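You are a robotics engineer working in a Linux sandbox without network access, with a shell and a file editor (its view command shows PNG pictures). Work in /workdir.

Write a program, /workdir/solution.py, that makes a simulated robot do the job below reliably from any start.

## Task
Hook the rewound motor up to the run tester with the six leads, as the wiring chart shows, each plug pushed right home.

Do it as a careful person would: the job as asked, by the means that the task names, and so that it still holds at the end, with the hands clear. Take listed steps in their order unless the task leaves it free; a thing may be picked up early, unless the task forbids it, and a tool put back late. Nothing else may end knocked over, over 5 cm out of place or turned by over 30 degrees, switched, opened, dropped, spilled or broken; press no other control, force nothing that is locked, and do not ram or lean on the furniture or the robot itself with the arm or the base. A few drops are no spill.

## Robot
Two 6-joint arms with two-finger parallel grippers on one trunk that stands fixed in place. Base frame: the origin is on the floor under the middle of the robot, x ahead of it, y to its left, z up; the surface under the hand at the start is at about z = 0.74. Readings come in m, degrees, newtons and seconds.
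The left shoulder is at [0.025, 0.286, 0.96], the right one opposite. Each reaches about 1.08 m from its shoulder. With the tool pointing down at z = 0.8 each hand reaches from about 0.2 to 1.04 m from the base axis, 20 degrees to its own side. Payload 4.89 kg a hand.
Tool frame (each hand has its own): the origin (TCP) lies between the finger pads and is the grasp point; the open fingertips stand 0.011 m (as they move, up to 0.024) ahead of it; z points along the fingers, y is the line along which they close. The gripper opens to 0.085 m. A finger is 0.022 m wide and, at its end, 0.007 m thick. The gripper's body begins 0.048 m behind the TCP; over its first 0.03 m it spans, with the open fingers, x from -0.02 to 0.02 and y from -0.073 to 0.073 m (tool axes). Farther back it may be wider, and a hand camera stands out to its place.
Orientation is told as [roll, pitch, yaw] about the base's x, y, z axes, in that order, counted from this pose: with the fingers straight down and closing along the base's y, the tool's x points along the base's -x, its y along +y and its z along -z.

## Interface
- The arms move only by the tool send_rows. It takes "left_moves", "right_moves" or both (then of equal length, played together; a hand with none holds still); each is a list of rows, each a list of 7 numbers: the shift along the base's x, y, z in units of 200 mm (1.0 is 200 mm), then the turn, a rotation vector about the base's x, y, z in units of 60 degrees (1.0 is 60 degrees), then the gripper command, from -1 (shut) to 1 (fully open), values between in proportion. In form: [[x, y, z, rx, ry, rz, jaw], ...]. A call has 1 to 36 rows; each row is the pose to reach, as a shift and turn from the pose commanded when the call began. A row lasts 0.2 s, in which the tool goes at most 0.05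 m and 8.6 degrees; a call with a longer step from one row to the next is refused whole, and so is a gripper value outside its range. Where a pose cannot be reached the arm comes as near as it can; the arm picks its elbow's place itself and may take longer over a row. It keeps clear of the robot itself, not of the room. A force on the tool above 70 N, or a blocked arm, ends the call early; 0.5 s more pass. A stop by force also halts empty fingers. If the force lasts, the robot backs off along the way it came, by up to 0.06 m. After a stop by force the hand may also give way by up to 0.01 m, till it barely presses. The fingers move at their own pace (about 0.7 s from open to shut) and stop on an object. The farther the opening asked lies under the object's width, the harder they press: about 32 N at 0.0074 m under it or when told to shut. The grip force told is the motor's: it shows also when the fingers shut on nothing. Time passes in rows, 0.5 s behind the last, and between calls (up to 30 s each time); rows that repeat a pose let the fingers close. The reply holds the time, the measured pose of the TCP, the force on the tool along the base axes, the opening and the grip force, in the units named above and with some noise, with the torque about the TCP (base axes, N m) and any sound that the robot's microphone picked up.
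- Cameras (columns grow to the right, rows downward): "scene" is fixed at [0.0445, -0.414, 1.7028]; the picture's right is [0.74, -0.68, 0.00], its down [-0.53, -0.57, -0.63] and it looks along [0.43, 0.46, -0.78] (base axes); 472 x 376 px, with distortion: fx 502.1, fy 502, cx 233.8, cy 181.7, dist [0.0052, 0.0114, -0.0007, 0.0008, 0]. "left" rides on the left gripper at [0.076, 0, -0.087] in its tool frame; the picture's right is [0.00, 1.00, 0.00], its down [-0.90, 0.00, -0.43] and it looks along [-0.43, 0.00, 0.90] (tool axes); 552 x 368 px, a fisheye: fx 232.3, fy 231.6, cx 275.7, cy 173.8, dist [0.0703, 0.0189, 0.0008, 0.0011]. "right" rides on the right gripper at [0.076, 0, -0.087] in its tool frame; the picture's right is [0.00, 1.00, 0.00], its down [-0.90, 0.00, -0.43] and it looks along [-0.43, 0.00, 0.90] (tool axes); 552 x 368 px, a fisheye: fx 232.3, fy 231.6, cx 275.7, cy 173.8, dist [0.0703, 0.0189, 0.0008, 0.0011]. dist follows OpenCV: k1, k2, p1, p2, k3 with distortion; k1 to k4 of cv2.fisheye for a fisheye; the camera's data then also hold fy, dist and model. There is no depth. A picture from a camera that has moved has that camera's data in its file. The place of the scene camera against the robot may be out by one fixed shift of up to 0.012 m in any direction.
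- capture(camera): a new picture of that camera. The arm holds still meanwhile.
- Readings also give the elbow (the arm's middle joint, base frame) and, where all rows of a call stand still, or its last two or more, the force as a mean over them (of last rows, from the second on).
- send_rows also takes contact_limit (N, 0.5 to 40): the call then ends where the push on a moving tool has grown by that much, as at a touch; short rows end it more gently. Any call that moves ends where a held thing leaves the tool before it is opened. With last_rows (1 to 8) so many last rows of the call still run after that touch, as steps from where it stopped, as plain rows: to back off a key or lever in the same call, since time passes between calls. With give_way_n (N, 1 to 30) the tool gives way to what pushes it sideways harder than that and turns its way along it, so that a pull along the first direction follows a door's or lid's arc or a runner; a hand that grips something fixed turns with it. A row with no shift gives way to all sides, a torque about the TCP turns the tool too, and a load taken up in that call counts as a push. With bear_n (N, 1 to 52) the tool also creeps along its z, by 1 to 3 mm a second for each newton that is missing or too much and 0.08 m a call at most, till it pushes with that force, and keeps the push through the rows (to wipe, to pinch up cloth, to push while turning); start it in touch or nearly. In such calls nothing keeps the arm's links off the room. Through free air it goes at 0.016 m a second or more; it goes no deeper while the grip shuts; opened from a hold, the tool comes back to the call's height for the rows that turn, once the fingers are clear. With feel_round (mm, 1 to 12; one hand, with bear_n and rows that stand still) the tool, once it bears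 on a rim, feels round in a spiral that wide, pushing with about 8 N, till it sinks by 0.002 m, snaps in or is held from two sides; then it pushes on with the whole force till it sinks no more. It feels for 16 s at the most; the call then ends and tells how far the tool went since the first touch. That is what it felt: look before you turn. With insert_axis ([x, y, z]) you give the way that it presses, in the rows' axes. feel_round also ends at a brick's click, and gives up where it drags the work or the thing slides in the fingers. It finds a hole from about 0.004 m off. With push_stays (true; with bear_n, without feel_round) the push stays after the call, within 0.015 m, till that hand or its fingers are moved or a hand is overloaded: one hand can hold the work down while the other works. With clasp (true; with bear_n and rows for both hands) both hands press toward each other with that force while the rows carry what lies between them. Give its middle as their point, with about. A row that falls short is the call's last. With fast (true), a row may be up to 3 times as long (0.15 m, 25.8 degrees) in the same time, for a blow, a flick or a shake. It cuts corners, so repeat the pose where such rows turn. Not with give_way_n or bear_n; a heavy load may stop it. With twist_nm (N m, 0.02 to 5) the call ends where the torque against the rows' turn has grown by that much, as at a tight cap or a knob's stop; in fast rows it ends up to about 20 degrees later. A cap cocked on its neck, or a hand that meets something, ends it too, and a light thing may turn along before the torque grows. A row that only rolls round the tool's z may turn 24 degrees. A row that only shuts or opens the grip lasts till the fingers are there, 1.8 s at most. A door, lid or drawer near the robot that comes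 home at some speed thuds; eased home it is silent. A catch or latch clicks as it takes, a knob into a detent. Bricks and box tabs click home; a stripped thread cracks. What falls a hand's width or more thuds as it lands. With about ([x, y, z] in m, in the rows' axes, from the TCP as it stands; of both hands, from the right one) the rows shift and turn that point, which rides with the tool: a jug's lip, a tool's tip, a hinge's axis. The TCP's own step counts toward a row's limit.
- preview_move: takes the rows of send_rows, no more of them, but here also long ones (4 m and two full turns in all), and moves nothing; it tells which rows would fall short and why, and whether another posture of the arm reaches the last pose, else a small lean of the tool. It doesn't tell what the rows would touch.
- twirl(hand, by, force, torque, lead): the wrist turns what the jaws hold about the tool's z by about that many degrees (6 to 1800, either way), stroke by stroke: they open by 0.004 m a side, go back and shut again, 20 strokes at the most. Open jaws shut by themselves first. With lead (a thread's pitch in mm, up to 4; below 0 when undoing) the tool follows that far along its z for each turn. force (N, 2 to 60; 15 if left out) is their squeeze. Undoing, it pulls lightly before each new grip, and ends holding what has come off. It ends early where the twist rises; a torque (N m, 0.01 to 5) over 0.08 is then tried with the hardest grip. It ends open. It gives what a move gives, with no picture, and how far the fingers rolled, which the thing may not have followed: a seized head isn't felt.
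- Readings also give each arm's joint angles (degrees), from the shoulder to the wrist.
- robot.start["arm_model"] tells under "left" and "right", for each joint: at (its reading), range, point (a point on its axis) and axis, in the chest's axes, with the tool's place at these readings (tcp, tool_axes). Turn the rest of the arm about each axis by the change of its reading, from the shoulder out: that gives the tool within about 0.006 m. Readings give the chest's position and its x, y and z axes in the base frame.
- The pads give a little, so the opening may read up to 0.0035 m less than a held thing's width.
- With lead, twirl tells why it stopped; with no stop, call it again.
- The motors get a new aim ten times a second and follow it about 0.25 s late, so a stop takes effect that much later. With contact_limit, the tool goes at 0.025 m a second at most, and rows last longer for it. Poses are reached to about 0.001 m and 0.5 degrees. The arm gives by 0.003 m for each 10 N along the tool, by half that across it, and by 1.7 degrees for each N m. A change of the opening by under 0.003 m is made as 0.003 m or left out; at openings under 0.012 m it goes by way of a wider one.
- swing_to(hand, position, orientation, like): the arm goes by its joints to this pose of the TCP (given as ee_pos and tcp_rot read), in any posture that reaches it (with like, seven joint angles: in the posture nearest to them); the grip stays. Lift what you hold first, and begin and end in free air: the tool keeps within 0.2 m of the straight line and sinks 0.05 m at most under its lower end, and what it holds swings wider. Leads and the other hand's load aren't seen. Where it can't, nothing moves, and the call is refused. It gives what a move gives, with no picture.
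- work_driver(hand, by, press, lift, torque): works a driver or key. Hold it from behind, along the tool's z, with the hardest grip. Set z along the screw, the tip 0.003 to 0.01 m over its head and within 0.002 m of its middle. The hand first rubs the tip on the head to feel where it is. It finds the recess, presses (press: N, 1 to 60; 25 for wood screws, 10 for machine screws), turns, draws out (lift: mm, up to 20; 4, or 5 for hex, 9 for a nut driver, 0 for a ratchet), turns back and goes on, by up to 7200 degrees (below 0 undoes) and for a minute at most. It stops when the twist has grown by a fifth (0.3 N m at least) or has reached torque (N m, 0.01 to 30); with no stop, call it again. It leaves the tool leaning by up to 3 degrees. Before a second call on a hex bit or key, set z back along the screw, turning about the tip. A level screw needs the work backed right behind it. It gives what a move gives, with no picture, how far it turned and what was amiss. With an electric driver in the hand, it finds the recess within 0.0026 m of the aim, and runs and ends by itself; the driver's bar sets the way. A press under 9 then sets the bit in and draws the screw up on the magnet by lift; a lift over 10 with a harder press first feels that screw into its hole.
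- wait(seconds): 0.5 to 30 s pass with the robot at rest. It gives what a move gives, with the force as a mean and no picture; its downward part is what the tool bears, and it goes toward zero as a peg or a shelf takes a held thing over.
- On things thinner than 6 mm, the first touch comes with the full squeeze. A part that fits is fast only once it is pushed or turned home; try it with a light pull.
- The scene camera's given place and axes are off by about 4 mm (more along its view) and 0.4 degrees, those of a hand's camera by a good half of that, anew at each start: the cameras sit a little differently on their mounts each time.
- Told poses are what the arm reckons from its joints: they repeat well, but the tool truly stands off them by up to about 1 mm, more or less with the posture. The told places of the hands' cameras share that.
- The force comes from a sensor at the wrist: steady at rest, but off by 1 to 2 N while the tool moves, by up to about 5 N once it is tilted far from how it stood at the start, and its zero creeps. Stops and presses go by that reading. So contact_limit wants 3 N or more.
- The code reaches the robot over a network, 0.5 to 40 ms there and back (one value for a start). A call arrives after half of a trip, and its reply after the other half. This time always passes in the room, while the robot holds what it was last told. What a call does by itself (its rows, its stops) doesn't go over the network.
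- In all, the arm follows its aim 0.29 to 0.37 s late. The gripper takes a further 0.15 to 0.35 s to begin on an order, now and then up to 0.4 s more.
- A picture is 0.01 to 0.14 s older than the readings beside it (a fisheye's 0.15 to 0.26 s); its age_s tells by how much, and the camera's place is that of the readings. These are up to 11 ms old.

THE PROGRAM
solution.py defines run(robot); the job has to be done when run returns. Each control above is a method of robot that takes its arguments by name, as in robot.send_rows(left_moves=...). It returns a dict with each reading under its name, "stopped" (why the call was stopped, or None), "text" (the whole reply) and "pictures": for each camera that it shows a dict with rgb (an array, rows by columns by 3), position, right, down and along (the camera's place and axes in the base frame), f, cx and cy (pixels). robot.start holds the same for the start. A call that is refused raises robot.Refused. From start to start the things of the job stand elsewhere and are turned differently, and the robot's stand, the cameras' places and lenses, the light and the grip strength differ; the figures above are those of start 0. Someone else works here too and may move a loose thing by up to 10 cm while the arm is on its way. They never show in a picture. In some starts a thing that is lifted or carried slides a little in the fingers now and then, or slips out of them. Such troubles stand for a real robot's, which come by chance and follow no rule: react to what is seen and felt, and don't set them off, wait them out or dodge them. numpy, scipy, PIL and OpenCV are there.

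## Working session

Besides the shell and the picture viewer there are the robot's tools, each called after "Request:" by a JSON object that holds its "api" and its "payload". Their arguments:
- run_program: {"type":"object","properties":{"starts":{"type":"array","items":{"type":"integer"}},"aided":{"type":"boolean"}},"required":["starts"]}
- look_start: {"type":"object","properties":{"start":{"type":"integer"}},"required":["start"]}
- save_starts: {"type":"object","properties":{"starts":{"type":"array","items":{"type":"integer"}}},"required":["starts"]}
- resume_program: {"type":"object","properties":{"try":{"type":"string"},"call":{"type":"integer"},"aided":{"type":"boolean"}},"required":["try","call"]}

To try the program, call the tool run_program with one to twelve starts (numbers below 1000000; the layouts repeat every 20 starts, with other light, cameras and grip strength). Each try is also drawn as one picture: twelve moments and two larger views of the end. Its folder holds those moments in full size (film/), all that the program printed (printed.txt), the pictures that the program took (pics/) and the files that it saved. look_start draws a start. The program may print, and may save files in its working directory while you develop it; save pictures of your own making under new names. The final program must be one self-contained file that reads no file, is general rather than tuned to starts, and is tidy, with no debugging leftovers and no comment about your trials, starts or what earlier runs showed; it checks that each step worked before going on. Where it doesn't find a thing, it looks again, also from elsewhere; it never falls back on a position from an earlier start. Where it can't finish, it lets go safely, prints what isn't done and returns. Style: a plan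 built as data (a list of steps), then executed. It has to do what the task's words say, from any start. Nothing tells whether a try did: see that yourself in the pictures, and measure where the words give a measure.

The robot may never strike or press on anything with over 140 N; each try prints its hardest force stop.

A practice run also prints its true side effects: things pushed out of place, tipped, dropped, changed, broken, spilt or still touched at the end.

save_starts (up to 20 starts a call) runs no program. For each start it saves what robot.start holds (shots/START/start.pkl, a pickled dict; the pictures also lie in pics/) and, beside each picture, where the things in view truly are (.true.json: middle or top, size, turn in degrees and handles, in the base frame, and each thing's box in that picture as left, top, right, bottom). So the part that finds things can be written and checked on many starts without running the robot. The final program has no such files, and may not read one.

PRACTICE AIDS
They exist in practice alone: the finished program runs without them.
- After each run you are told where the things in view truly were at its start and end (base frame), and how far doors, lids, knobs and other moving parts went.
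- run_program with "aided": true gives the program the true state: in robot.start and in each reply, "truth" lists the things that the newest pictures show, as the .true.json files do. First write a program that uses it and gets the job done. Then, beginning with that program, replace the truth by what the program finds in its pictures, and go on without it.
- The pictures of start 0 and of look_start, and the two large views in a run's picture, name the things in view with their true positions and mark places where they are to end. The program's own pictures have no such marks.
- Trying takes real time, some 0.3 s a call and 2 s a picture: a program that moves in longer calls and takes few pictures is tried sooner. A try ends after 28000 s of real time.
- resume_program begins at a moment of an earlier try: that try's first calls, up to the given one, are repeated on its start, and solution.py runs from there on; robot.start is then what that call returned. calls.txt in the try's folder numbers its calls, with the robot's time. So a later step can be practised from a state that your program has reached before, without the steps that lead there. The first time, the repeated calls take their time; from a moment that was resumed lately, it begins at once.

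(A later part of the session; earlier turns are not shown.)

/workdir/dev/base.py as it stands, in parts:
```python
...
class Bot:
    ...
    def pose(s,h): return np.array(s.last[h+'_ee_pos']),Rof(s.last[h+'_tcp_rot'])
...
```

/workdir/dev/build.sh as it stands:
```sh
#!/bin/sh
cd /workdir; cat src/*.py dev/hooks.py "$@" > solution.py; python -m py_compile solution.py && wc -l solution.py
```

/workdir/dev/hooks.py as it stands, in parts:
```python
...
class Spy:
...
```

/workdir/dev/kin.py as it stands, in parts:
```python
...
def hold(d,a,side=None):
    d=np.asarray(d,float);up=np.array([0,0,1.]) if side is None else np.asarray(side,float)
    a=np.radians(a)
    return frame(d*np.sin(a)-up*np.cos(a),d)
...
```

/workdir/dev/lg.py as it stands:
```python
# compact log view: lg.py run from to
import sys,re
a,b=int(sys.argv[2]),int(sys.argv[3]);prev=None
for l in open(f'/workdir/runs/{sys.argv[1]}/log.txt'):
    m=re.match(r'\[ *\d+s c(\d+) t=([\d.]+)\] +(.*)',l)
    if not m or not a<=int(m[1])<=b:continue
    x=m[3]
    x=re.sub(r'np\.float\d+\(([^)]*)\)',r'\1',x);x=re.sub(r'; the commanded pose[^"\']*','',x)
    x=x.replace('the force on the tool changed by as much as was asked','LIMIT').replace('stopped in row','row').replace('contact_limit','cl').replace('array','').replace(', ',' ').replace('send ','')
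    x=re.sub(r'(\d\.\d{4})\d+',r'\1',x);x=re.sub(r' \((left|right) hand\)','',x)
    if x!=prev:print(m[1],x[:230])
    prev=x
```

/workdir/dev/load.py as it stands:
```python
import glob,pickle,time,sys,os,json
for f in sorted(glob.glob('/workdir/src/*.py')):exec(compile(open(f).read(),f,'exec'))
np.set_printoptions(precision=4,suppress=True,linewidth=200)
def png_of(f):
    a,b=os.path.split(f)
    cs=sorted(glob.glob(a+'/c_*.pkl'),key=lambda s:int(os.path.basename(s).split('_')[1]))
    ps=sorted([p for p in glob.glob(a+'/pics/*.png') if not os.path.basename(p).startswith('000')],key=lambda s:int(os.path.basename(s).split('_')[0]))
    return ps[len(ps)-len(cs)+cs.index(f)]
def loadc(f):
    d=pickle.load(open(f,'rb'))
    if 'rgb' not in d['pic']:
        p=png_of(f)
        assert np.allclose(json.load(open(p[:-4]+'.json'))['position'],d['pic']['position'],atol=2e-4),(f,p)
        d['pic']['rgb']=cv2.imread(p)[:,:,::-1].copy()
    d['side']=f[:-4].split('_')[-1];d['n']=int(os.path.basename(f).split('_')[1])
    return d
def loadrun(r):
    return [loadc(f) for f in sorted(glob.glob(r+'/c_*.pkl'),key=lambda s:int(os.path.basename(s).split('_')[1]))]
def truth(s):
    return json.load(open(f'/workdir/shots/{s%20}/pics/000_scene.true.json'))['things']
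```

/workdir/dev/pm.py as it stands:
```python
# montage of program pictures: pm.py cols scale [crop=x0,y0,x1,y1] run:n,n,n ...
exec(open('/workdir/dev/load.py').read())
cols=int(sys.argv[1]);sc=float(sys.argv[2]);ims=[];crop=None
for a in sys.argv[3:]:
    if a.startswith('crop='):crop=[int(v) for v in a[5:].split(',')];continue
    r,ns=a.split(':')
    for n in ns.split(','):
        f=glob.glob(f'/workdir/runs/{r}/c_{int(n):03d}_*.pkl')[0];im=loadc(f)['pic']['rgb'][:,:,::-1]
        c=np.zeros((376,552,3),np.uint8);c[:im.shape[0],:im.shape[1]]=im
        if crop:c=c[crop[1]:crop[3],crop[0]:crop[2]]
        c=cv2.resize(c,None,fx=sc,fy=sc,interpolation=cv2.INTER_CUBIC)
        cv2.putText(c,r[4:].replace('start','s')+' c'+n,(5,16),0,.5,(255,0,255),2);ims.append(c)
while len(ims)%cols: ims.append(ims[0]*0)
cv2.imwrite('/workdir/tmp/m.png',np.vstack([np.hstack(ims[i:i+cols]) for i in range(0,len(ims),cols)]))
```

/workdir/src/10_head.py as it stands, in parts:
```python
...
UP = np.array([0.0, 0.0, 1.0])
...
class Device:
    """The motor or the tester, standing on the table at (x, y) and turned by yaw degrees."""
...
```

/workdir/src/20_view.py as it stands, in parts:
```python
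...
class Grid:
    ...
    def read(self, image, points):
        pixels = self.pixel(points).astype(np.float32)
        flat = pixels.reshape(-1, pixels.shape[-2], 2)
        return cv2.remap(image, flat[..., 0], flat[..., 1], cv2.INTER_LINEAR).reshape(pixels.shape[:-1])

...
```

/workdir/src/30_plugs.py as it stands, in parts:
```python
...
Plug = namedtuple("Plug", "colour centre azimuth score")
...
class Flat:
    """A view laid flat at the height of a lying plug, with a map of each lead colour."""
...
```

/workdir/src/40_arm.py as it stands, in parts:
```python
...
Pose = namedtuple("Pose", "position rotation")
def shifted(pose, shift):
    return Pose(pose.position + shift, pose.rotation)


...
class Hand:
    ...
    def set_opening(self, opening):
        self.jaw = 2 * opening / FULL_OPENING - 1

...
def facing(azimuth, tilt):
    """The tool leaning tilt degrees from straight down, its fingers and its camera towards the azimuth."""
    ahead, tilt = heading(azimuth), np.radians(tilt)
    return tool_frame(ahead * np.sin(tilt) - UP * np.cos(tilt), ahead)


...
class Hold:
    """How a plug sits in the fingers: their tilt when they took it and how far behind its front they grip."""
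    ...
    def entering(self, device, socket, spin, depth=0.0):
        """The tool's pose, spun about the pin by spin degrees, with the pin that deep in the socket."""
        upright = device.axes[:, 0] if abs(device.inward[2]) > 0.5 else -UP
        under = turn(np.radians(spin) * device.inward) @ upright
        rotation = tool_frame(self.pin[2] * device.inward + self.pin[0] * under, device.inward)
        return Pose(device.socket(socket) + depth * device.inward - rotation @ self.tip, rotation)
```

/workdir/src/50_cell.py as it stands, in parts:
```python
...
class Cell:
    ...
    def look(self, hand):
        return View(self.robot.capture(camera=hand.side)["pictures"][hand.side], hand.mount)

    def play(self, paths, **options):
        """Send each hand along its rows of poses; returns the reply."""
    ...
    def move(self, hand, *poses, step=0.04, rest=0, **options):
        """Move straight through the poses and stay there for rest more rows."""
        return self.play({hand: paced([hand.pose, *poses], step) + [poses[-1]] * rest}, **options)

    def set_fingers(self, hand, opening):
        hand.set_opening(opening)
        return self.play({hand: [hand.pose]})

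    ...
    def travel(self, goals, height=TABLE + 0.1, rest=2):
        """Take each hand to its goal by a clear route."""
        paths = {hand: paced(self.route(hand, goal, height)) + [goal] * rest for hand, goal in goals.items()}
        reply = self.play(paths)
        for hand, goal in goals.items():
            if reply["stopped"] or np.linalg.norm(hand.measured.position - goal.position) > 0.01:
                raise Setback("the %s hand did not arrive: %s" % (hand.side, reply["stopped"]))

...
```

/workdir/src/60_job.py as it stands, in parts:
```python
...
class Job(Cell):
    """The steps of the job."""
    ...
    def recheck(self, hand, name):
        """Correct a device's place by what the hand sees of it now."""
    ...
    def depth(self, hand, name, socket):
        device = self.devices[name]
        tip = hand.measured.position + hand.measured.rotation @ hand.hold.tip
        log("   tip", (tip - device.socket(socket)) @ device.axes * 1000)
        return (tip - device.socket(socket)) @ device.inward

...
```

View /workdir/tmp/m.png

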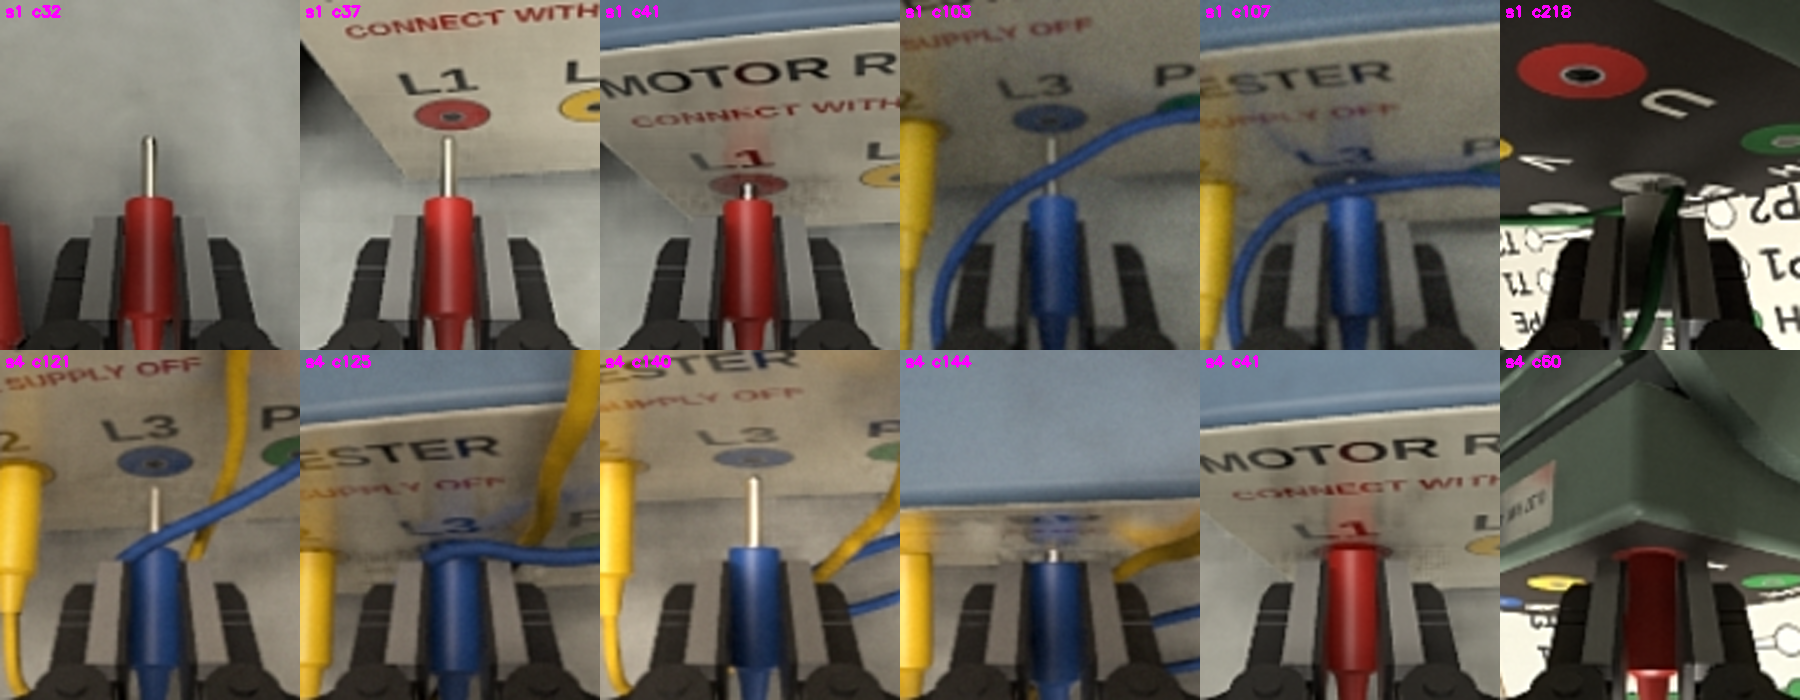

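```bash
cd /workdir
cat > dev/res.py <<'EOF'
# res.py run call : writes tmp/state.py with restore(robot) -> Job in the state of the last picture up to that call
import sys,glob,pickle,os,numpy as np
r,n=sys.argv[1],int(sys.argv[2])
fs=[f for f in glob.glob(f'/workdir/runs/{r}/c_*.pkl') if int(os.path.basename(f).split('_')[1])<=n]
f=max(fs,key=lambda s:int(os.path.basename(s).split('_')[1]));st=pickle.load(open(f,'rb'))['state']
def L(x):
    if isinstance(x,np.ndarray):return x.tolist()
    if isinstance(x,np.generic):return x.item()
    if isinstance(x,dict):return {k:L(v) for k,v in x.items()}
    if isinstance(x,(list,tuple)):return type(x)(L(v) for v in x)
    return x
open('/workdir/tmp/state.py','w').write(f'''
def restore(robot):
    st={L(st)!r}
    _N[0]={n}
    j=Job(Spy(robot))
    for s,m in st['mounts'].items():j.hands[s].mount=np.array(m)
    j.devices={{n:Device(n,*p) for n,p in st['devices'].items()}}
    for k in st['plugged']:j.plugged[tuple(k)]=True
    for s,h in st['holds'].items():
        j.hands[s].hold=Hold(h[0],h[1]);j.hands[s].hold.tip=np.array(h[2]);j.hands[s].set_opening(0)
    j.loose={{k:[Plug(p[0],np.array(p[1]),*p[2:]) for p in v] for k,v in st['loose'].items()}}
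    return j
''')
print(f)
EOF
python dev/res.py 008_start1 38
cat > dev/e8.py <<'EOF'
def run(robot):
    j=restore(robot);h=j.hands['left'];d=j.devices['tester']
    for i in range(16):
        p=shifted(h.pose,.0017*d.inward);r=j.play({h:[p]*4})
        x=j.depth(h,'tester','L1')
        print(i,round(x*1000,1),(h.force@d.axes).round(1),np.round(np.array(r['left_moment'])@d.axes,2),h.opening,r['left_finger_force'],'snap' in r['text'])
        if 'snap' in r['text']:break
    j.look(h);j.set_fingers(h,.021);j.move(h,shifted(h.pose,-.05*h.pose.rotation[:,2]),rest=2);j.recheck(h,'tester')
EOF
dev/build.sh tmp/state.py dev/e8.py
```

```text
/workdir/runs/008_start1/c_037_left.pkl
1073 solution.py
```

Request:
{"api": "resume_program", "payload": {"try": "008_start1", "call": 38}}

```text
start 1: the program ran to its end; ended at 92 s after 16 calls; force stops 0; side effects: none; picture: runs/009_start1/film.png
truly, at the start (base frame, m): red lead middle [0.537, -0.189, 0.742]; red plug middle [0.558, -0.043, 0.746], turned 174.0 degrees; red plug middle [0.597, -0.047, 0.746], turned -14.0 degrees; yellow lead middle [0.479, 0.18, 0.742]; yellow plug middle [0.515, 0.033, 0.746], turned 6.0 degrees; yellow plug middle [0.476, 0.029, 0.746], turned -173.0 degrees; blue lead middle [0.788, -0.326, 0.742]; blue plug middle [0.674, -0.426, 0.746], turned -57.0 degrees; blue plug middle [0.652, -0.393, 0.746], turned 124.0 degrees; green lead middle [0.598, 0.223, 0.742]; green plug middle [0.591, 0.073, 0.746], turned -11.0 degrees; green plug middle [0.551, 0.08, 0.746], turned 170.0 degrees; white lead middle [0.536, -0.231, 0.744]; white plug middle [0.46, -0.098, 0.746], turned -156.0 degrees; white plug middle [0.49, -0.092, 0.746], turned -156.0 degrees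; white lead middle [0.765, 0.404, 0.742]
truly, at the end (base frame, m): red lead middle [0.546, -0.158, 0.751]; red plug middle [0.561, -0.032, 0.746], turned -24.0 degrees; red plug middle [0.65, -0.054, 0.792], turned 83.0 degrees; yellow lead middle [0.479, 0.18, 0.742]; yellow plug middle [0.515, 0.033, 0.746], turned 6.0 degrees; yellow plug middle [0.476, 0.029, 0.746], turned -173.0 degrees; blue lead middle [0.788, -0.326, 0.742]; blue plug middle [0.674, -0.426, 0.746], turned -57.0 degrees; blue plug middle [0.652, -0.393, 0.746], turned 124.0 degrees; green lead middle [0.598, 0.223, 0.742]; green plug middle [0.591, 0.073, 0.746], turned -11.0 degrees; white lead middle [0.533, -0.23, 0.745]; white plug middle [0.46, -0.098, 0.746], turned 23.0 degrees; white plug middle [0.486, -0.087, 0.746], turned 9.0 degrees; white lead middle [0.765, 0.404, 0.742]; white plug middle [0.623, 0.352, 0.746], turned -78.0 degrees
0 5.1 [-6.7 -0.9  0.1] [-0.03 -0.16 -0.03] 0.0119 37.1 False
1 6.6 [-9.6 -0.8  0.1] [-0.03 -0.16 -0.03] 0.0119 36.4 False
2 7.6 [-9.4 -0.4  0.8] [-0.06 -0.06 -0.06] 0.0119 36.8 False
3 8.8 [-11.2   0.5   0.6] [-0.04 -0.14 -0.01] 0.0119 37.0 False
4 9.1 [-14.2   0.9   1.4] [ 0.01 -0.09  0.04] 0.0119 36.8 False
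5 9.7 [-17.8   0.7   1. ] [-0.   -0.05  0.02] 0.0119 36.5 False
6 10.4 [-19.1   0.2   2.1] [-0.07  0.09  0.01] 0.0119 36.9 False
7 10.9 [-24.1   2.    2.4] [-0.03  0.27  0.07] 0.0119 36.7 False
8 11.1 [-27.    1.8   2.6] [-0.05  0.28  0.04] 0.0119 36.4 False
9 12.8 [-27.5   4.1   2.6] [-0.01  0.34  0.07] 0.0119 36.1 False
10 14.6 [-16.8  -0.6   0. ] [-0.07  0.29 -0.02] 0.0119 36.9 False
11 17.2 [-25.7   1.5   3.5] [0.06 0.14 0.13] 0.0119 36.6 True
```

```bash
cd /workdir && cat > dev/e8.py <<'EOF'
def run(robot):
    j=restore(robot);h=j.hands['left'];d=j.devices['tester']
    j.move(h,shifted(h.pose,.008*d.inward),step=.003,rest=2)
    j.play({h:[shifted(h.pose,-.005*d.inward)]*3})
    print('in',j.depth(h,'tester','L1'),h.force)
    j.set_fingers(h,.018);j.look(h)
    j.move(h,shifted(h.pose,-.0175*d.inward),step=.01,rest=1);j.set_fingers(h,0);j.play({h:[h.pose]*2});j.look(h)
    for i in range(18):
        p=shifted(h.pose,.0015*d.inward);r=j.play({h:[p]*4})
        x=j.depth(h,'tester','L1')+.0175
        print(i,round(x*1000,1),(h.force@d.axes).round(1),np.round(np.array(r['left_moment'])@d.axes,2),h.opening,'snap' in r['text'])
        if 'snap' in r['text']:break
    j.look(h);j.set_fingers(h,.021);j.move(h,shifted(h.pose,-.05*h.pose.rotation[:,2]),rest=2);j.recheck(h,'tester')
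EOF
dev/build.sh tmp/state.py dev/e8.py
```

```text
1078 solution.py
```

Request:
{"api": "resume_program", "payload": {"try": "008_start1", "call": 38}}

```text
start 1: the program ran to its end; ended at 100 s after 24 calls; force stops 0; side effects: none; picture: runs/010_start1/film.png
truly, at the start (base frame, m): red lead middle [0.537, -0.189, 0.742]; red plug middle [0.558, -0.043, 0.746], turned 174.0 degrees; red plug middle [0.597, -0.047, 0.746], turned -14.0 degrees; yellow lead middle [0.479, 0.18, 0.742]; yellow plug middle [0.515, 0.033, 0.746], turned 6.0 degrees; yellow plug middle [0.476, 0.029, 0.746], turned -173.0 degrees; blue lead middle [0.788, -0.326, 0.742]; blue plug middle [0.674, -0.426, 0.746], turned -57.0 degrees; blue plug middle [0.652, -0.393, 0.746], turned 124.0 degrees; green lead middle [0.598, 0.223, 0.742]; green plug middle [0.591, 0.073, 0.746], turned -11.0 degrees; green plug middle [0.551, 0.08, 0.746], turned 170.0 degrees; white lead middle [0.536, -0.231, 0.744]; white plug middle [0.46, -0.098, 0.746], turned -156.0 degrees; white plug middle [0.49, -0.092, 0.746], turned -156.0 degrees; white lead middle [0.765, 0.404, 0.742]
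truly, at the end (base frame, m): red lead middle [0.547, -0.158, 0.752]; red plug middle [0.561, -0.032, 0.746], turned -24.0 degrees; red plug middle [0.651, -0.053, 0.792], turned 74.0 degrees; yellow lead middle [0.479, 0.18, 0.742]; yellow plug middle [0.515, 0.033, 0.746], turned 6.0 degrees; yellow plug middle [0.476, 0.029, 0.746], turned -173.0 degrees; blue lead middle [0.788, -0.326, 0.742]; blue plug middle [0.674, -0.426, 0.746], turned -57.0 degrees; blue plug middle [0.652, -0.393, 0.746], turned 124.0 degrees; green lead middle [0.598, 0.223, 0.742]; green plug middle [0.591, 0.073, 0.746], turned -11.0 degrees; green plug middle [0.551, 0.08, 0.746], turned 170.0 degrees; white lead middle [0.533, -0.23, 0.745]; white plug middle [0.46, -0.098, 0.746], turned 23.0 degrees; white plug middle [0.486, -0.087, 0.746], turned 9.0 degrees; white lead middle [0.765, 0.404, 0.742]
in 0.008929741354257727 [-0.8 -2.   0.3]
0 8.4 [-5.3  0.2  0.4] [-0.12 -0.13 -0.14] 0.0055 False
1 9.0 [-9.2  0.8  0.1] [-0.03 -0.09 -0.02] 0.0052 False
2 9.2 [-10.9   0.3   0.6] [-0.06 -0.03 -0.05] 0.0052 False
3 9.4 [-14.2  -0.4   0.6] [-0.11 -0.02 -0.11] 0.0052 False
4 9.7 [-17.    0.7   0.9] [-0.06 -0.02 -0.07] 0.0052 False
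5 9.7 [-20.9  -0.    1. ] [-0.07  0.04 -0.07] 0.0052 False
6 9.7 [-26.1   2.3   1.9] [-0.02  0.17  0.01] 0.0052 False
7 9.8 [-29.4   2.2   2.1] [-0.04  0.28  0.02] 0.0052 False
8 12.1 [-28.4   0.7   4.9] [0.   0.24 0.03] 0.0055 False
9 13.4 [-28.2   0.9   5.1] [0.02 0.37 0.1 ] 0.0052 False
10 14.9 [-26.8  -0.6   5. ] [-0.02  0.39  0.01] 0.0052 False
11 17.5 [-25.9   0.4   4.5] [-0.    0.21  0.06] 0.0052 True
```

```bash
cd /workdir && grep recheck runs/009_start1/log.txt runs/010_start1/log.txt; cat > dev/e8.py <<'EOF'
def run(robot):
    j=restore(robot);h=j.hands['left'];d=j.devices['tester']
    for b in (10,14,18,22,28):
        t=j.robot.last['t']
        r=j.play({h:[h.pose]*2},bear_n=b,feel_round=3,insert_axis=d.inward.tolist())
        x=j.depth(h,'tester','L1')
        print(b,round(x*1000,1),(h.force@d.axes).round(1),r['left_tcp_rot'],round(r['t']-t,1),'snap' in r['text'],r['stopped'] and r['stopped'][30:80])
        if 'snap' in r['text']:break
    j.look(h);j.set_fingers(h,.021);j.move(h,shifted(h.pose,-.05*h.pose.rotation[:,2]),rest=2);j.recheck(h,'tester')
EOF
dev/build.sh tmp/state.py dev/e8.py
```

```text
runs/009_start1/log.txt:[  103s c54 t=91.6] recheck tester 6 6 [ 0.3132 -0.2183 -0.1412]
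runs/010_start1/log.txt:[   79s c62 t=99.7] recheck tester 6 6 [ 1.0717  0.2217 -0.4912]
1074 solution.py
```

Request:
{"api": "resume_program", "payload": {"try": "008_start1", "call": 38}}

```text
start 1: the program ran to its end; ended at 140 s after 9 calls; force stops 0; side effects: none; picture: runs/011_start1/film.png
truly, at the start (base frame, m): red lead middle [0.537, -0.189, 0.742]; red plug middle [0.558, -0.043, 0.746], turned 174.0 degrees; red plug middle [0.597, -0.047, 0.746], turned -14.0 degrees; yellow lead middle [0.479, 0.18, 0.742]; yellow plug middle [0.515, 0.033, 0.746], turned 6.0 degrees; yellow plug middle [0.476, 0.029, 0.746], turned -173.0 degrees; blue lead middle [0.788, -0.326, 0.742]; blue plug middle [0.674, -0.426, 0.746], turned -57.0 degrees; blue plug middle [0.652, -0.393, 0.746], turned 124.0 degrees; green lead middle [0.598, 0.223, 0.742]; green plug middle [0.591, 0.073, 0.746], turned -11.0 degrees; green plug middle [0.551, 0.08, 0.746], turned 170.0 degrees; white lead middle [0.536, -0.231, 0.744]; white plug middle [0.46, -0.098, 0.746], turned -156.0 degrees; white plug middle [0.49, -0.092, 0.746], turned -156.0 degrees; white lead middle [0.765, 0.404, 0.742]
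truly, at the end (base frame, m): red lead middle [0.547, -0.16, 0.752]; red plug middle [0.561, -0.032, 0.746], turned -24.0 degrees; red plug middle [0.65, -0.054, 0.792], turned -84.0 degrees; yellow lead middle [0.479, 0.18, 0.742]; yellow plug middle [0.515, 0.033, 0.746], turned 6.0 degrees; yellow plug middle [0.476, 0.029, 0.746], turned -173.0 degrees; blue lead middle [0.788, -0.326, 0.742]; blue plug middle [0.674, -0.426, 0.746], turned -57.0 degrees; blue plug middle [0.652, -0.393, 0.746], turned 124.0 degrees; green lead middle [0.598, 0.223, 0.742]; green plug middle [0.591, 0.073, 0.746], turned -11.0 degrees; green plug middle [0.551, 0.08, 0.746], turned 170.0 degrees; white lead middle [0.533, -0.23, 0.745]; white plug middle [0.46, -0.098, 0.746], turned 23.0 degrees; white plug middle [0.486, -0.087, 0.746], turned 9.0 degrees; white lead middle [0.765, 0.404, 0.742]
10 10.7 [-3.6  1.2 -1.3] [-13.8, 42.8, 173.1] 10.2 False it sank and bears again, or is held from two sides
14 11.3 [-3.9  0.3 -0.2] [-14.8, 40.9, 170.0] 13.1 False it sank and bears again, or is held from two sides
18 13.0 [-10.8  -1.3  -6.9] [-16.8, 35.7, 173.9] 17.3 False None
22 13.6 [-13.7   7.5   1.2] [-18.0, 38.1, 175.5] 17.0 False None
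28 18.6 [-5.3  0.6 -1.2] [-10.9, 35.2, 178.3] 9.9 True it sank and bears again, or is held from two sides
```

```bash
cd /workdir
ls runs/008_start7/c_*scene* runs/008_start1/c_*scene* runs/008_start3/c_*scene* | sed 's/.*start//' | tr '\n' ' '; grep -n "=====\|cap" runs/008_start1/log.txt | sed -n '20,32p' | cut -c1-60
```

```text
1/c_066_scene.pkl 1/c_090_scene.pkl 1/c_132_scene.pkl 1/c_174_scene.pkl 1/c_222_scene.pkl 1/c_261_scene.pkl 3/c_065_scene.pkl 3/c_089_scene.pkl 3/c_132_scene.pkl 3/c_163_scene.pkl 3/c_193_scene.pkl 3/c_227_scene.pkl 7/c_069_scene.pkl 7/c_113_scene.pkl 7/c_158_scene.pkl 7/c_202_scene.pkl 7/c_224_scene.pkl 7/c_267_scene.pkl 71:[  146s c52 t=95.6] ===== red m
73:[  148s c54 t=98.2] cap left
82:[  160s c60 t=107.2] cap left
91:[  173s c66 t=118.4] cap scene
92:[  173s c66 t=118.4] ===== yellow t
94:[  178s c68 t=123.7] cap right
102:[  186s c74 t=131.7] cap right
105:[  203s c77 t=137.4] cap right
108:[  210s c79 t=139.2] cap right
118:[  254s c83 t=154.0] cap right
121:[  259s c86 t=157.7] cap right
122:[  259s c86 t=157.7] ===== yellow m
124:[  262s c88 t=161.5] cap right
```

```bash
cd /workdir && python dev/pm.py 4 1.3 crop=80,90,440,376 008_start7:69,113,158,202 008_start1:90,132,261 008_start3:89
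```

```text
(no output)
```

View /workdir/tmp/m.png

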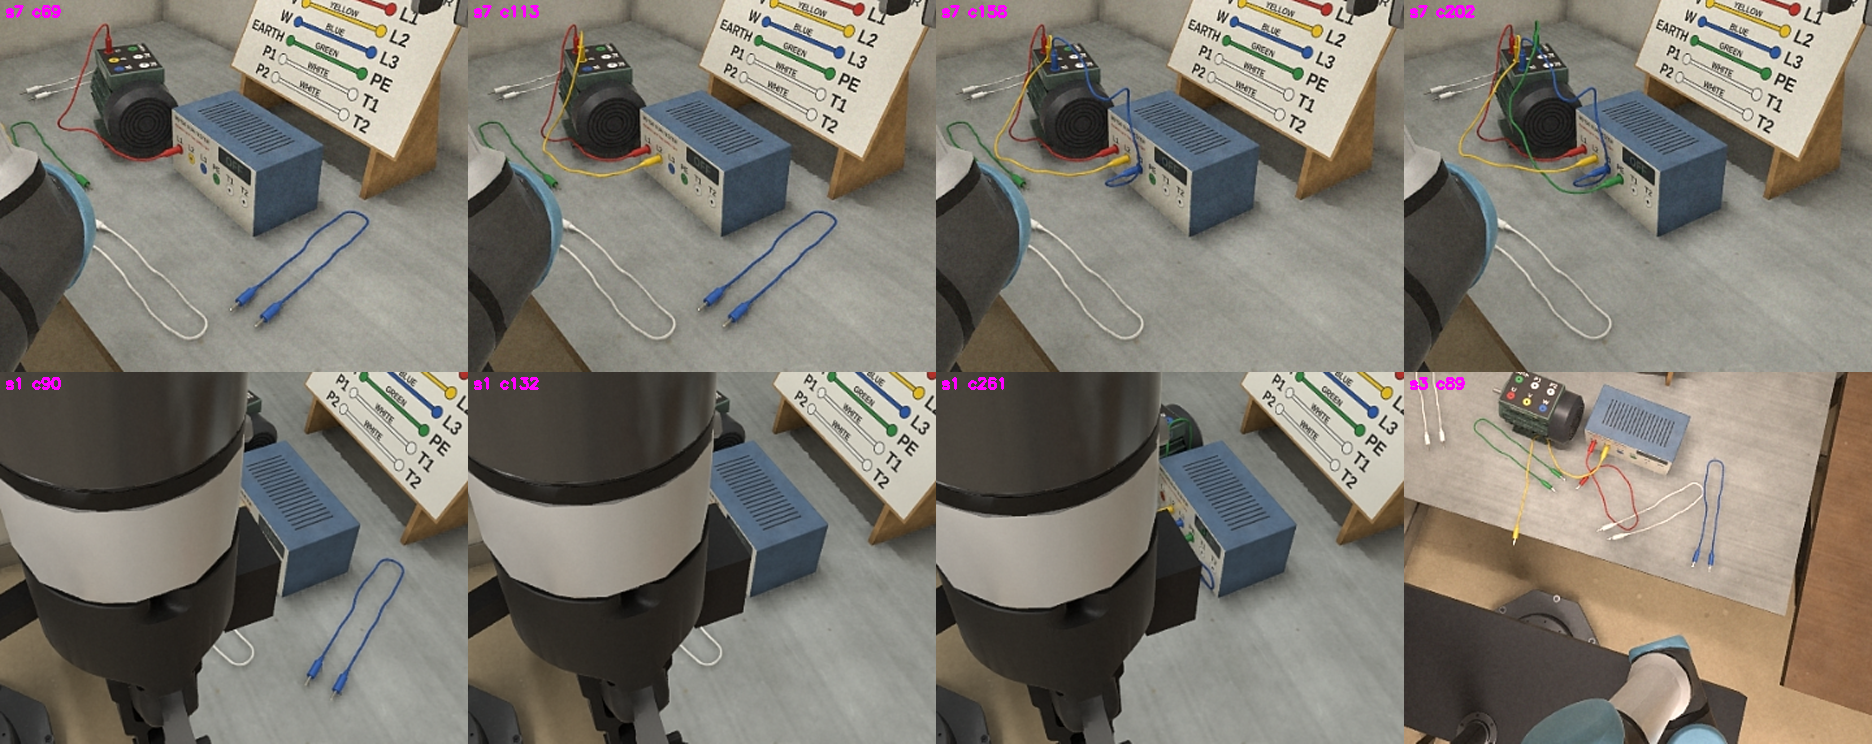

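```bash
cd /workdir && python dev/lg.py 008_start3 46 64 | grep -v "^.. L[0-9]* p.*o=0.02[0-9]* *$" | cut -c1-170; python dev/lg.py 008_start4 200 206 | cut -c1-150|grep -v tip; python dev/lg.py 008_start7 210 216 | cut -c1-150|grep -v tip; ls runs/008_start3/c_0[45]*  | sed 's/.*c_//' | tr '\n' ' '
```

```text
47 cap left
47 grasp left 1.98 Plug(colour='red' centre=([ 0.6248 -0.0365  0.746 ]) azimuth=-3.75 score=0.8488) 45 10 0 (0.0 0)
50 L7 p=[0.6104 -0.0375 0.7647] r=[0.3 45.7 -173.4] F=[3.0 -0.8 0.8] o=0.0244 {'cl': 4} ["row 7: LIMIT's line as far along as the tool got"]
50 touch 0.3
52 L1 p=[0.6101 -0.0373 0.7653] r=[0.3 45.7 -173.5] F=[1.1 -1.3 0.2] o=0.0  
54 SETBACK red motor the fingers missed the plug
56 cap left
56 grasp left 1.95 Plug(colour='red' centre=([ 0.6235 -0.0416  0.746 ]) azimuth=-6.0 score=0.8523) 45 0 0 (0.0181 0)
59 L7 p=[0.6089 -0.0392 0.7647] r=[-0.3 44.9 173.4] F=[3.1 -1.1 1.3] o=0.0209 {'cl': 4} ["row 7: LIMIT's line as far along as the tool got"]
59 touch 0.3
61 L1 p=[0.6086 -0.0392 0.7653] r=[-0.4 44.9 173.4] F=[2.5 -0.6 0.0] o=0.0  
63 SETBACK red motor the fingers missed the plug
200 L20 p=[0.5089 -0.079 0.8116] r=[-16.3 44.5 163.7] F=[8.6 19.5 7.5] o=0.012  
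201 cap left
201 recheck tester 6 6 [0.2154 0.0441 0.0931]
202 L5 p=[0.5498 -0.0853 0.8105] r=[-15.3 44.2 164.2] F=[1.1 10.5 3.5] o=0.012  
203 cap left
204 L5 p=[0.5552 -0.0847 0.811] r=[-16.2 44.0 163.5] F=[0.3 5.3 2.7] o=0.012 {'cl': 7} ["row 4: LIMIT's line as far along as the tool got"]
205 L2 p=[0.5571 -0.0749 0.8137] r=[-16.7 43.2 162.9] F=[-9.3 -0.5 -1.1] o=0.012 {'bear_n': 12 'feel_round': 5} ['the left tool went since the first t
205 home False 0.0004
206 cap left
210 cap left
211 L5 p=[0.3724 -0.1061 0.8256] r=[0.2 46.1 -70.8] F=[-1.3 1.7 0.3] o=0.012  
212 L20 p=[0.4483 -0.1969 0.8099] r=[-14.1 43.9 165.8] F=[0.2 0.8 0.7] o=0.012  
213 cap left
213 recheck tester 6 6 [ 1.174   0.9707 -0.0407]
214 L6 p=[0.4932 -0.199 0.8099] r=[-14.1 43.9 165.9] F=[-0.5 0.7 0.6] o=0.012  
215 cap left
216 L5 p=[0.5 -0.1995 0.8093] r=[-14.1 43.9 165.9] F=[-0.5 0.5 0.6] o=0.012 {'cl': 7} ["row 5: LIMIT's line as far along as the tool got"]
042_left.pkl 045_left.pkl 047_left.pkl 056_left.pkl 
```

```bash
cd /workdir && python dev/pm.py 4 0.9 008_start3:47 008_start1:54 008_start4:201 008_start1:252 008_start7:215,247,256 008_start4:104
```

```text
(no output)
```

View /workdir/tmp/m.png

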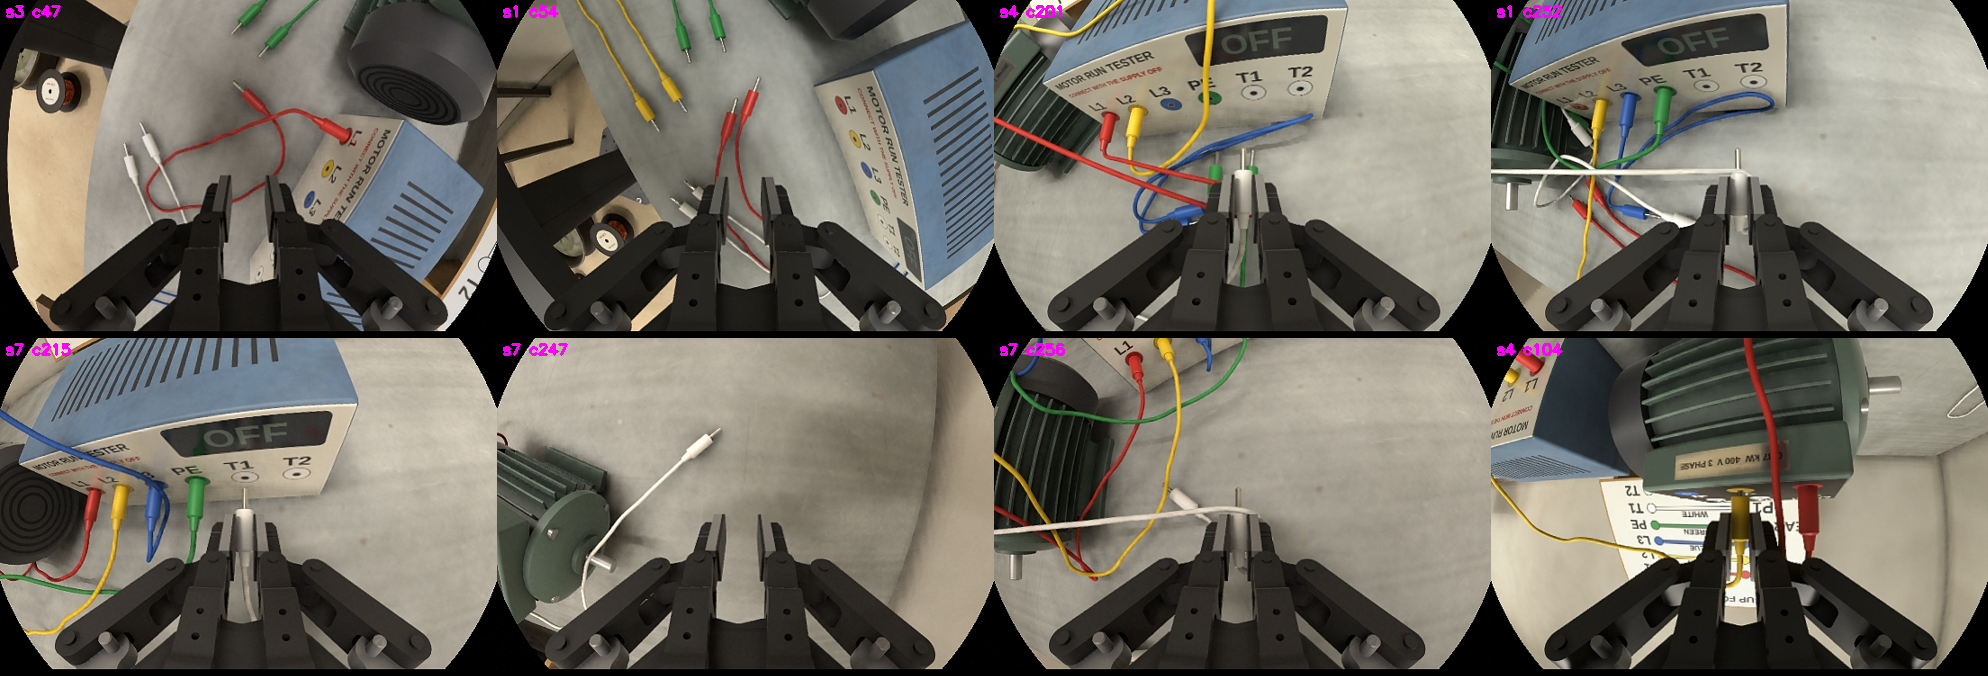

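```bash
cd /workdir && grep " c21[6-9] " runs/008_start7/log.txt | cut -c1-420; python dev/pm.py 3 0.8 008_start7:213,220,104 ; python - <<'EOF'
exec(open('/workdir/dev/load.py').read())
d=loadc('/workdir/runs/008_start7/c_213_left.pkl');print(d['state']['devices'])
EOF
```

```text
[  748s c216 t=372.4]   send L5 p=[0.5, -0.1995, 0.8093] r=[-14.1, 43.9, 165.9] F=[-0.5, 0.5, 0.6] o=0.012 {'contact_limit': 7} ["stopped in row 5 (left hand): the force on the tool changed by as much as was asked; the commanded pose now lies on the row's line, as far along as the tool got"]
[  748s c216 t=372.4]    tip [ 0.1674  0.3291 -0.671 ]
[  789s c217 t=383.6]   send L2 p=[0.5801, -0.2069, 0.8122] r=[-14.1, 43.9, 165.9] F=[-0.2, 0.6, 0.3] o=0.012 {'bear_n': 12, 'feel_round': 5} ['the left tool went since the first touch: [0.08, -0.0073, 0.0025]']
[  789s c217 t=383.6]    tip [80.5928 -1.261   2.229 ]
[  789s c217 t=383.6]    tip [80.5928 -1.261   2.229 ]
[  808s c218 t=388.3]   send L20 p=[0.5215, -0.2024, 0.8122] r=[-14.1, 43.9, 165.9] F=[0.1, 0.3, 0.3] o=0.012 {'contact_limit': 16} 
[  808s c218 t=388.3]    tip [21.8208 -1.0091  2.229 ]
[  808s c218 t=388.3]    tip [21.8208 -1.0091  2.229 ]
[  810s c219 t=389.1]   send L1 p=[0.5244, -0.2024, 0.8125] r=[-14.1, 43.9, 165.9] F=[0.0, 0.7, 0.4] o=0.012 {'contact_limit': 26} 
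[  810s c219 t=389.1]    tip [24.7132 -0.7994  2.529 ]
[  810s c219 t=389.1] home False 0.024713242938596388
{'motor': array([  0.5687,   0.1304, -17.6647]), 'tester': array([ 0.5474, -0.1468, -4.1049])}Traceback (most recent call last):
  File "/workdir/dev/pm.py", line 8, in <module>
    f=glob.glob(f'/workdir/runs/{r}/c_{int(n):03d}_*.pkl')[0];im=loadc(f)['pic']['rgb'][:,:,::-1]
      ~~~~~~~~~~~~~~~~~~~~~~~~~~~~~~~~~~~~~~~~~~~~~~~~~~~~^^^
IndexError: list index out of range
```

```bash
cd /workdir && python dev/lg.py 008_start7 0 200 | grep -B2 "snap" | grep "cl'\|bear" | grep "r=\[-*[0-9.]* 4" | cut -c1-130; python dev/pm.py 3 0.9 008_start7:213,215,220
```

```text
43 L2 p=[0.5221 -0.0573 0.8135] r=[-13.5 41.9 166.2] F=[-1.4 1.0 0.6] o=0.012 {'bear_n': 12 'feel_round': 5} ['the left tool went 
44 L4 p=[0.5253 -0.0577 0.8131] r=[-13.5 41.7 166.2] F=[6.2 -1.0 -1.3] o=0.012 {'cl': 16} ['heard: snap' "row 4: LIMIT's line as f
84 R2 p=[0.5215 -0.0937 0.8112] r=[-14.4 40.5 166.7] F=[-2.8 0.4 -5.1] o=0.012 {'bear_n': 12 'feel_round': 5} ['the right tool wen
85 R3 p=[0.5251 -0.094 0.8117] r=[-14.2 40.0 166.8] F=[-3.8 0.0 -4.7] o=0.012 {'cl': 16} ['heard: snap' "row 3: LIMIT's line as fa
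129 R4 p=[0.5165 -0.1286 0.8103] r=[-13.9 43.2 166.7] F=[-2.3 0.6 -4.9] o=0.012 {'cl': 16} ["row 4: LIMIT's line as far along as t
130 R4 p=[0.521 -0.1289 0.8108] r=[-13.4 43.1 167.2] F=[-0.2 0.9 -3.6] o=0.012 {'cl': 26} ['heard: snap' "row 4: LIMIT's line as f
173 R2 p=[0.5158 -0.1653 0.8107] r=[-13.9 41.7 167.0] F=[-3.6 1.0 -4.6] o=0.012 {'bear_n': 12 'feel_round': 5} ['the right tool we
174 R3 p=[0.5197 -0.1656 0.8115] r=[-13.8 41.3 167.2] F=[-14.4 2.0 -2.6] o=0.012 {'cl': 16} ['heard: snap']
```

View /workdir/tmp/m.png

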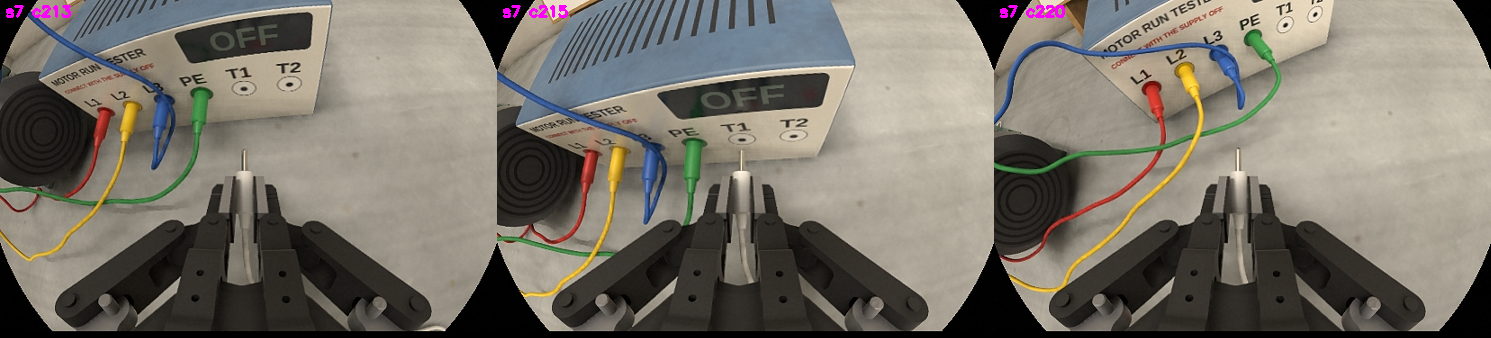

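```bash
cd /workdir
python dev/lg.py 008_start7 113 123 | cut -c1-110; python dev/res.py 008_start7 121; cat > dev/e8.py <<'EOF'
def run(robot):
    j=restore(robot);h=j.hands['right'];d=j.devices['tester'];cap=lambda:j.robot.capture(camera='scene')
    h.hold=Hold(45,.02);h.set_opening(0)
    for z in (.92,1.05,1.2):
        j.move(h,Pose(np.array([.52,-.36,z]),h.pose.rotation),rest=3);cap()
    j.travel({h:Pose(np.array([.52,-.36,1.2]),facing(0,45))},height=1.2,rest=4);cap()
    g=h.hold.entering(d,'L3',10,-.02)
    j.move(h,Pose(np.array([.50,-.30,1.05]),facing(0,45)),rest=3);cap()
    j.move(h,shifted(g,.14*UP),rest=3);cap()
    j.move(h,g,rest=3);cap();j.look(h)
EOF
dev/build.sh tmp/state.py dev/e8.py
```

```text
113 cap scene
113 ===== blue t
114 R14 p=[0.5108 -0.3769 0.8749] r=[0.1 12.6 11.4] F=[-0.1 0.4 1.1] o=0.0203  
115 cap right
115 grasp right 0.81 Plug(colour='blue' centre=([ 0.4567 -0.3882  0.746 ]) azimuth=-169.5 score=0.9710) 45 0 0
116 R5 p=[0.4709 -0.3851 0.824] r=[0.0 45.7 10.9] F=[2.0 1.6 3.8] o=0.0203  
117 R4 p=[0.4712 -0.3853 0.7795] r=[0.0 45.6 10.9] F=[1.7 1.3 3.5] o=0.0203  
118 R7 p=[0.4716 -0.3853 0.7646] r=[0.0 45.6 10.9] F=[2.0 1.4 4.8] o=0.0203 {'cl': 4} ["row 7: LIMIT's line as
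118 touch 0.2
119 R1 p=[0.4715 -0.3852 0.7658] r=[0.0 45.6 10.9] F=[1.9 1.4 3.8] o=0.0203  
120 R1 p=[0.4715 -0.3852 0.7658] r=[0.0 45.6 10.9] F=[1.8 1.2 3.8] o=0.012  
121 cap right
122 R4 p=[0.4712 -0.3853 0.8255] r=[0.0 45.6 10.9] F=[2.1 0.5 3.4] o=0.012  
123 R26 p=[0.4536 -0.1262 0.8099] r=[-13.8 44.2 165.7] F=[-2.7 1.2 -4.4] o=0.012  
/workdir/runs/008_start7/c_121_right.pkl
1075 solution.py
```

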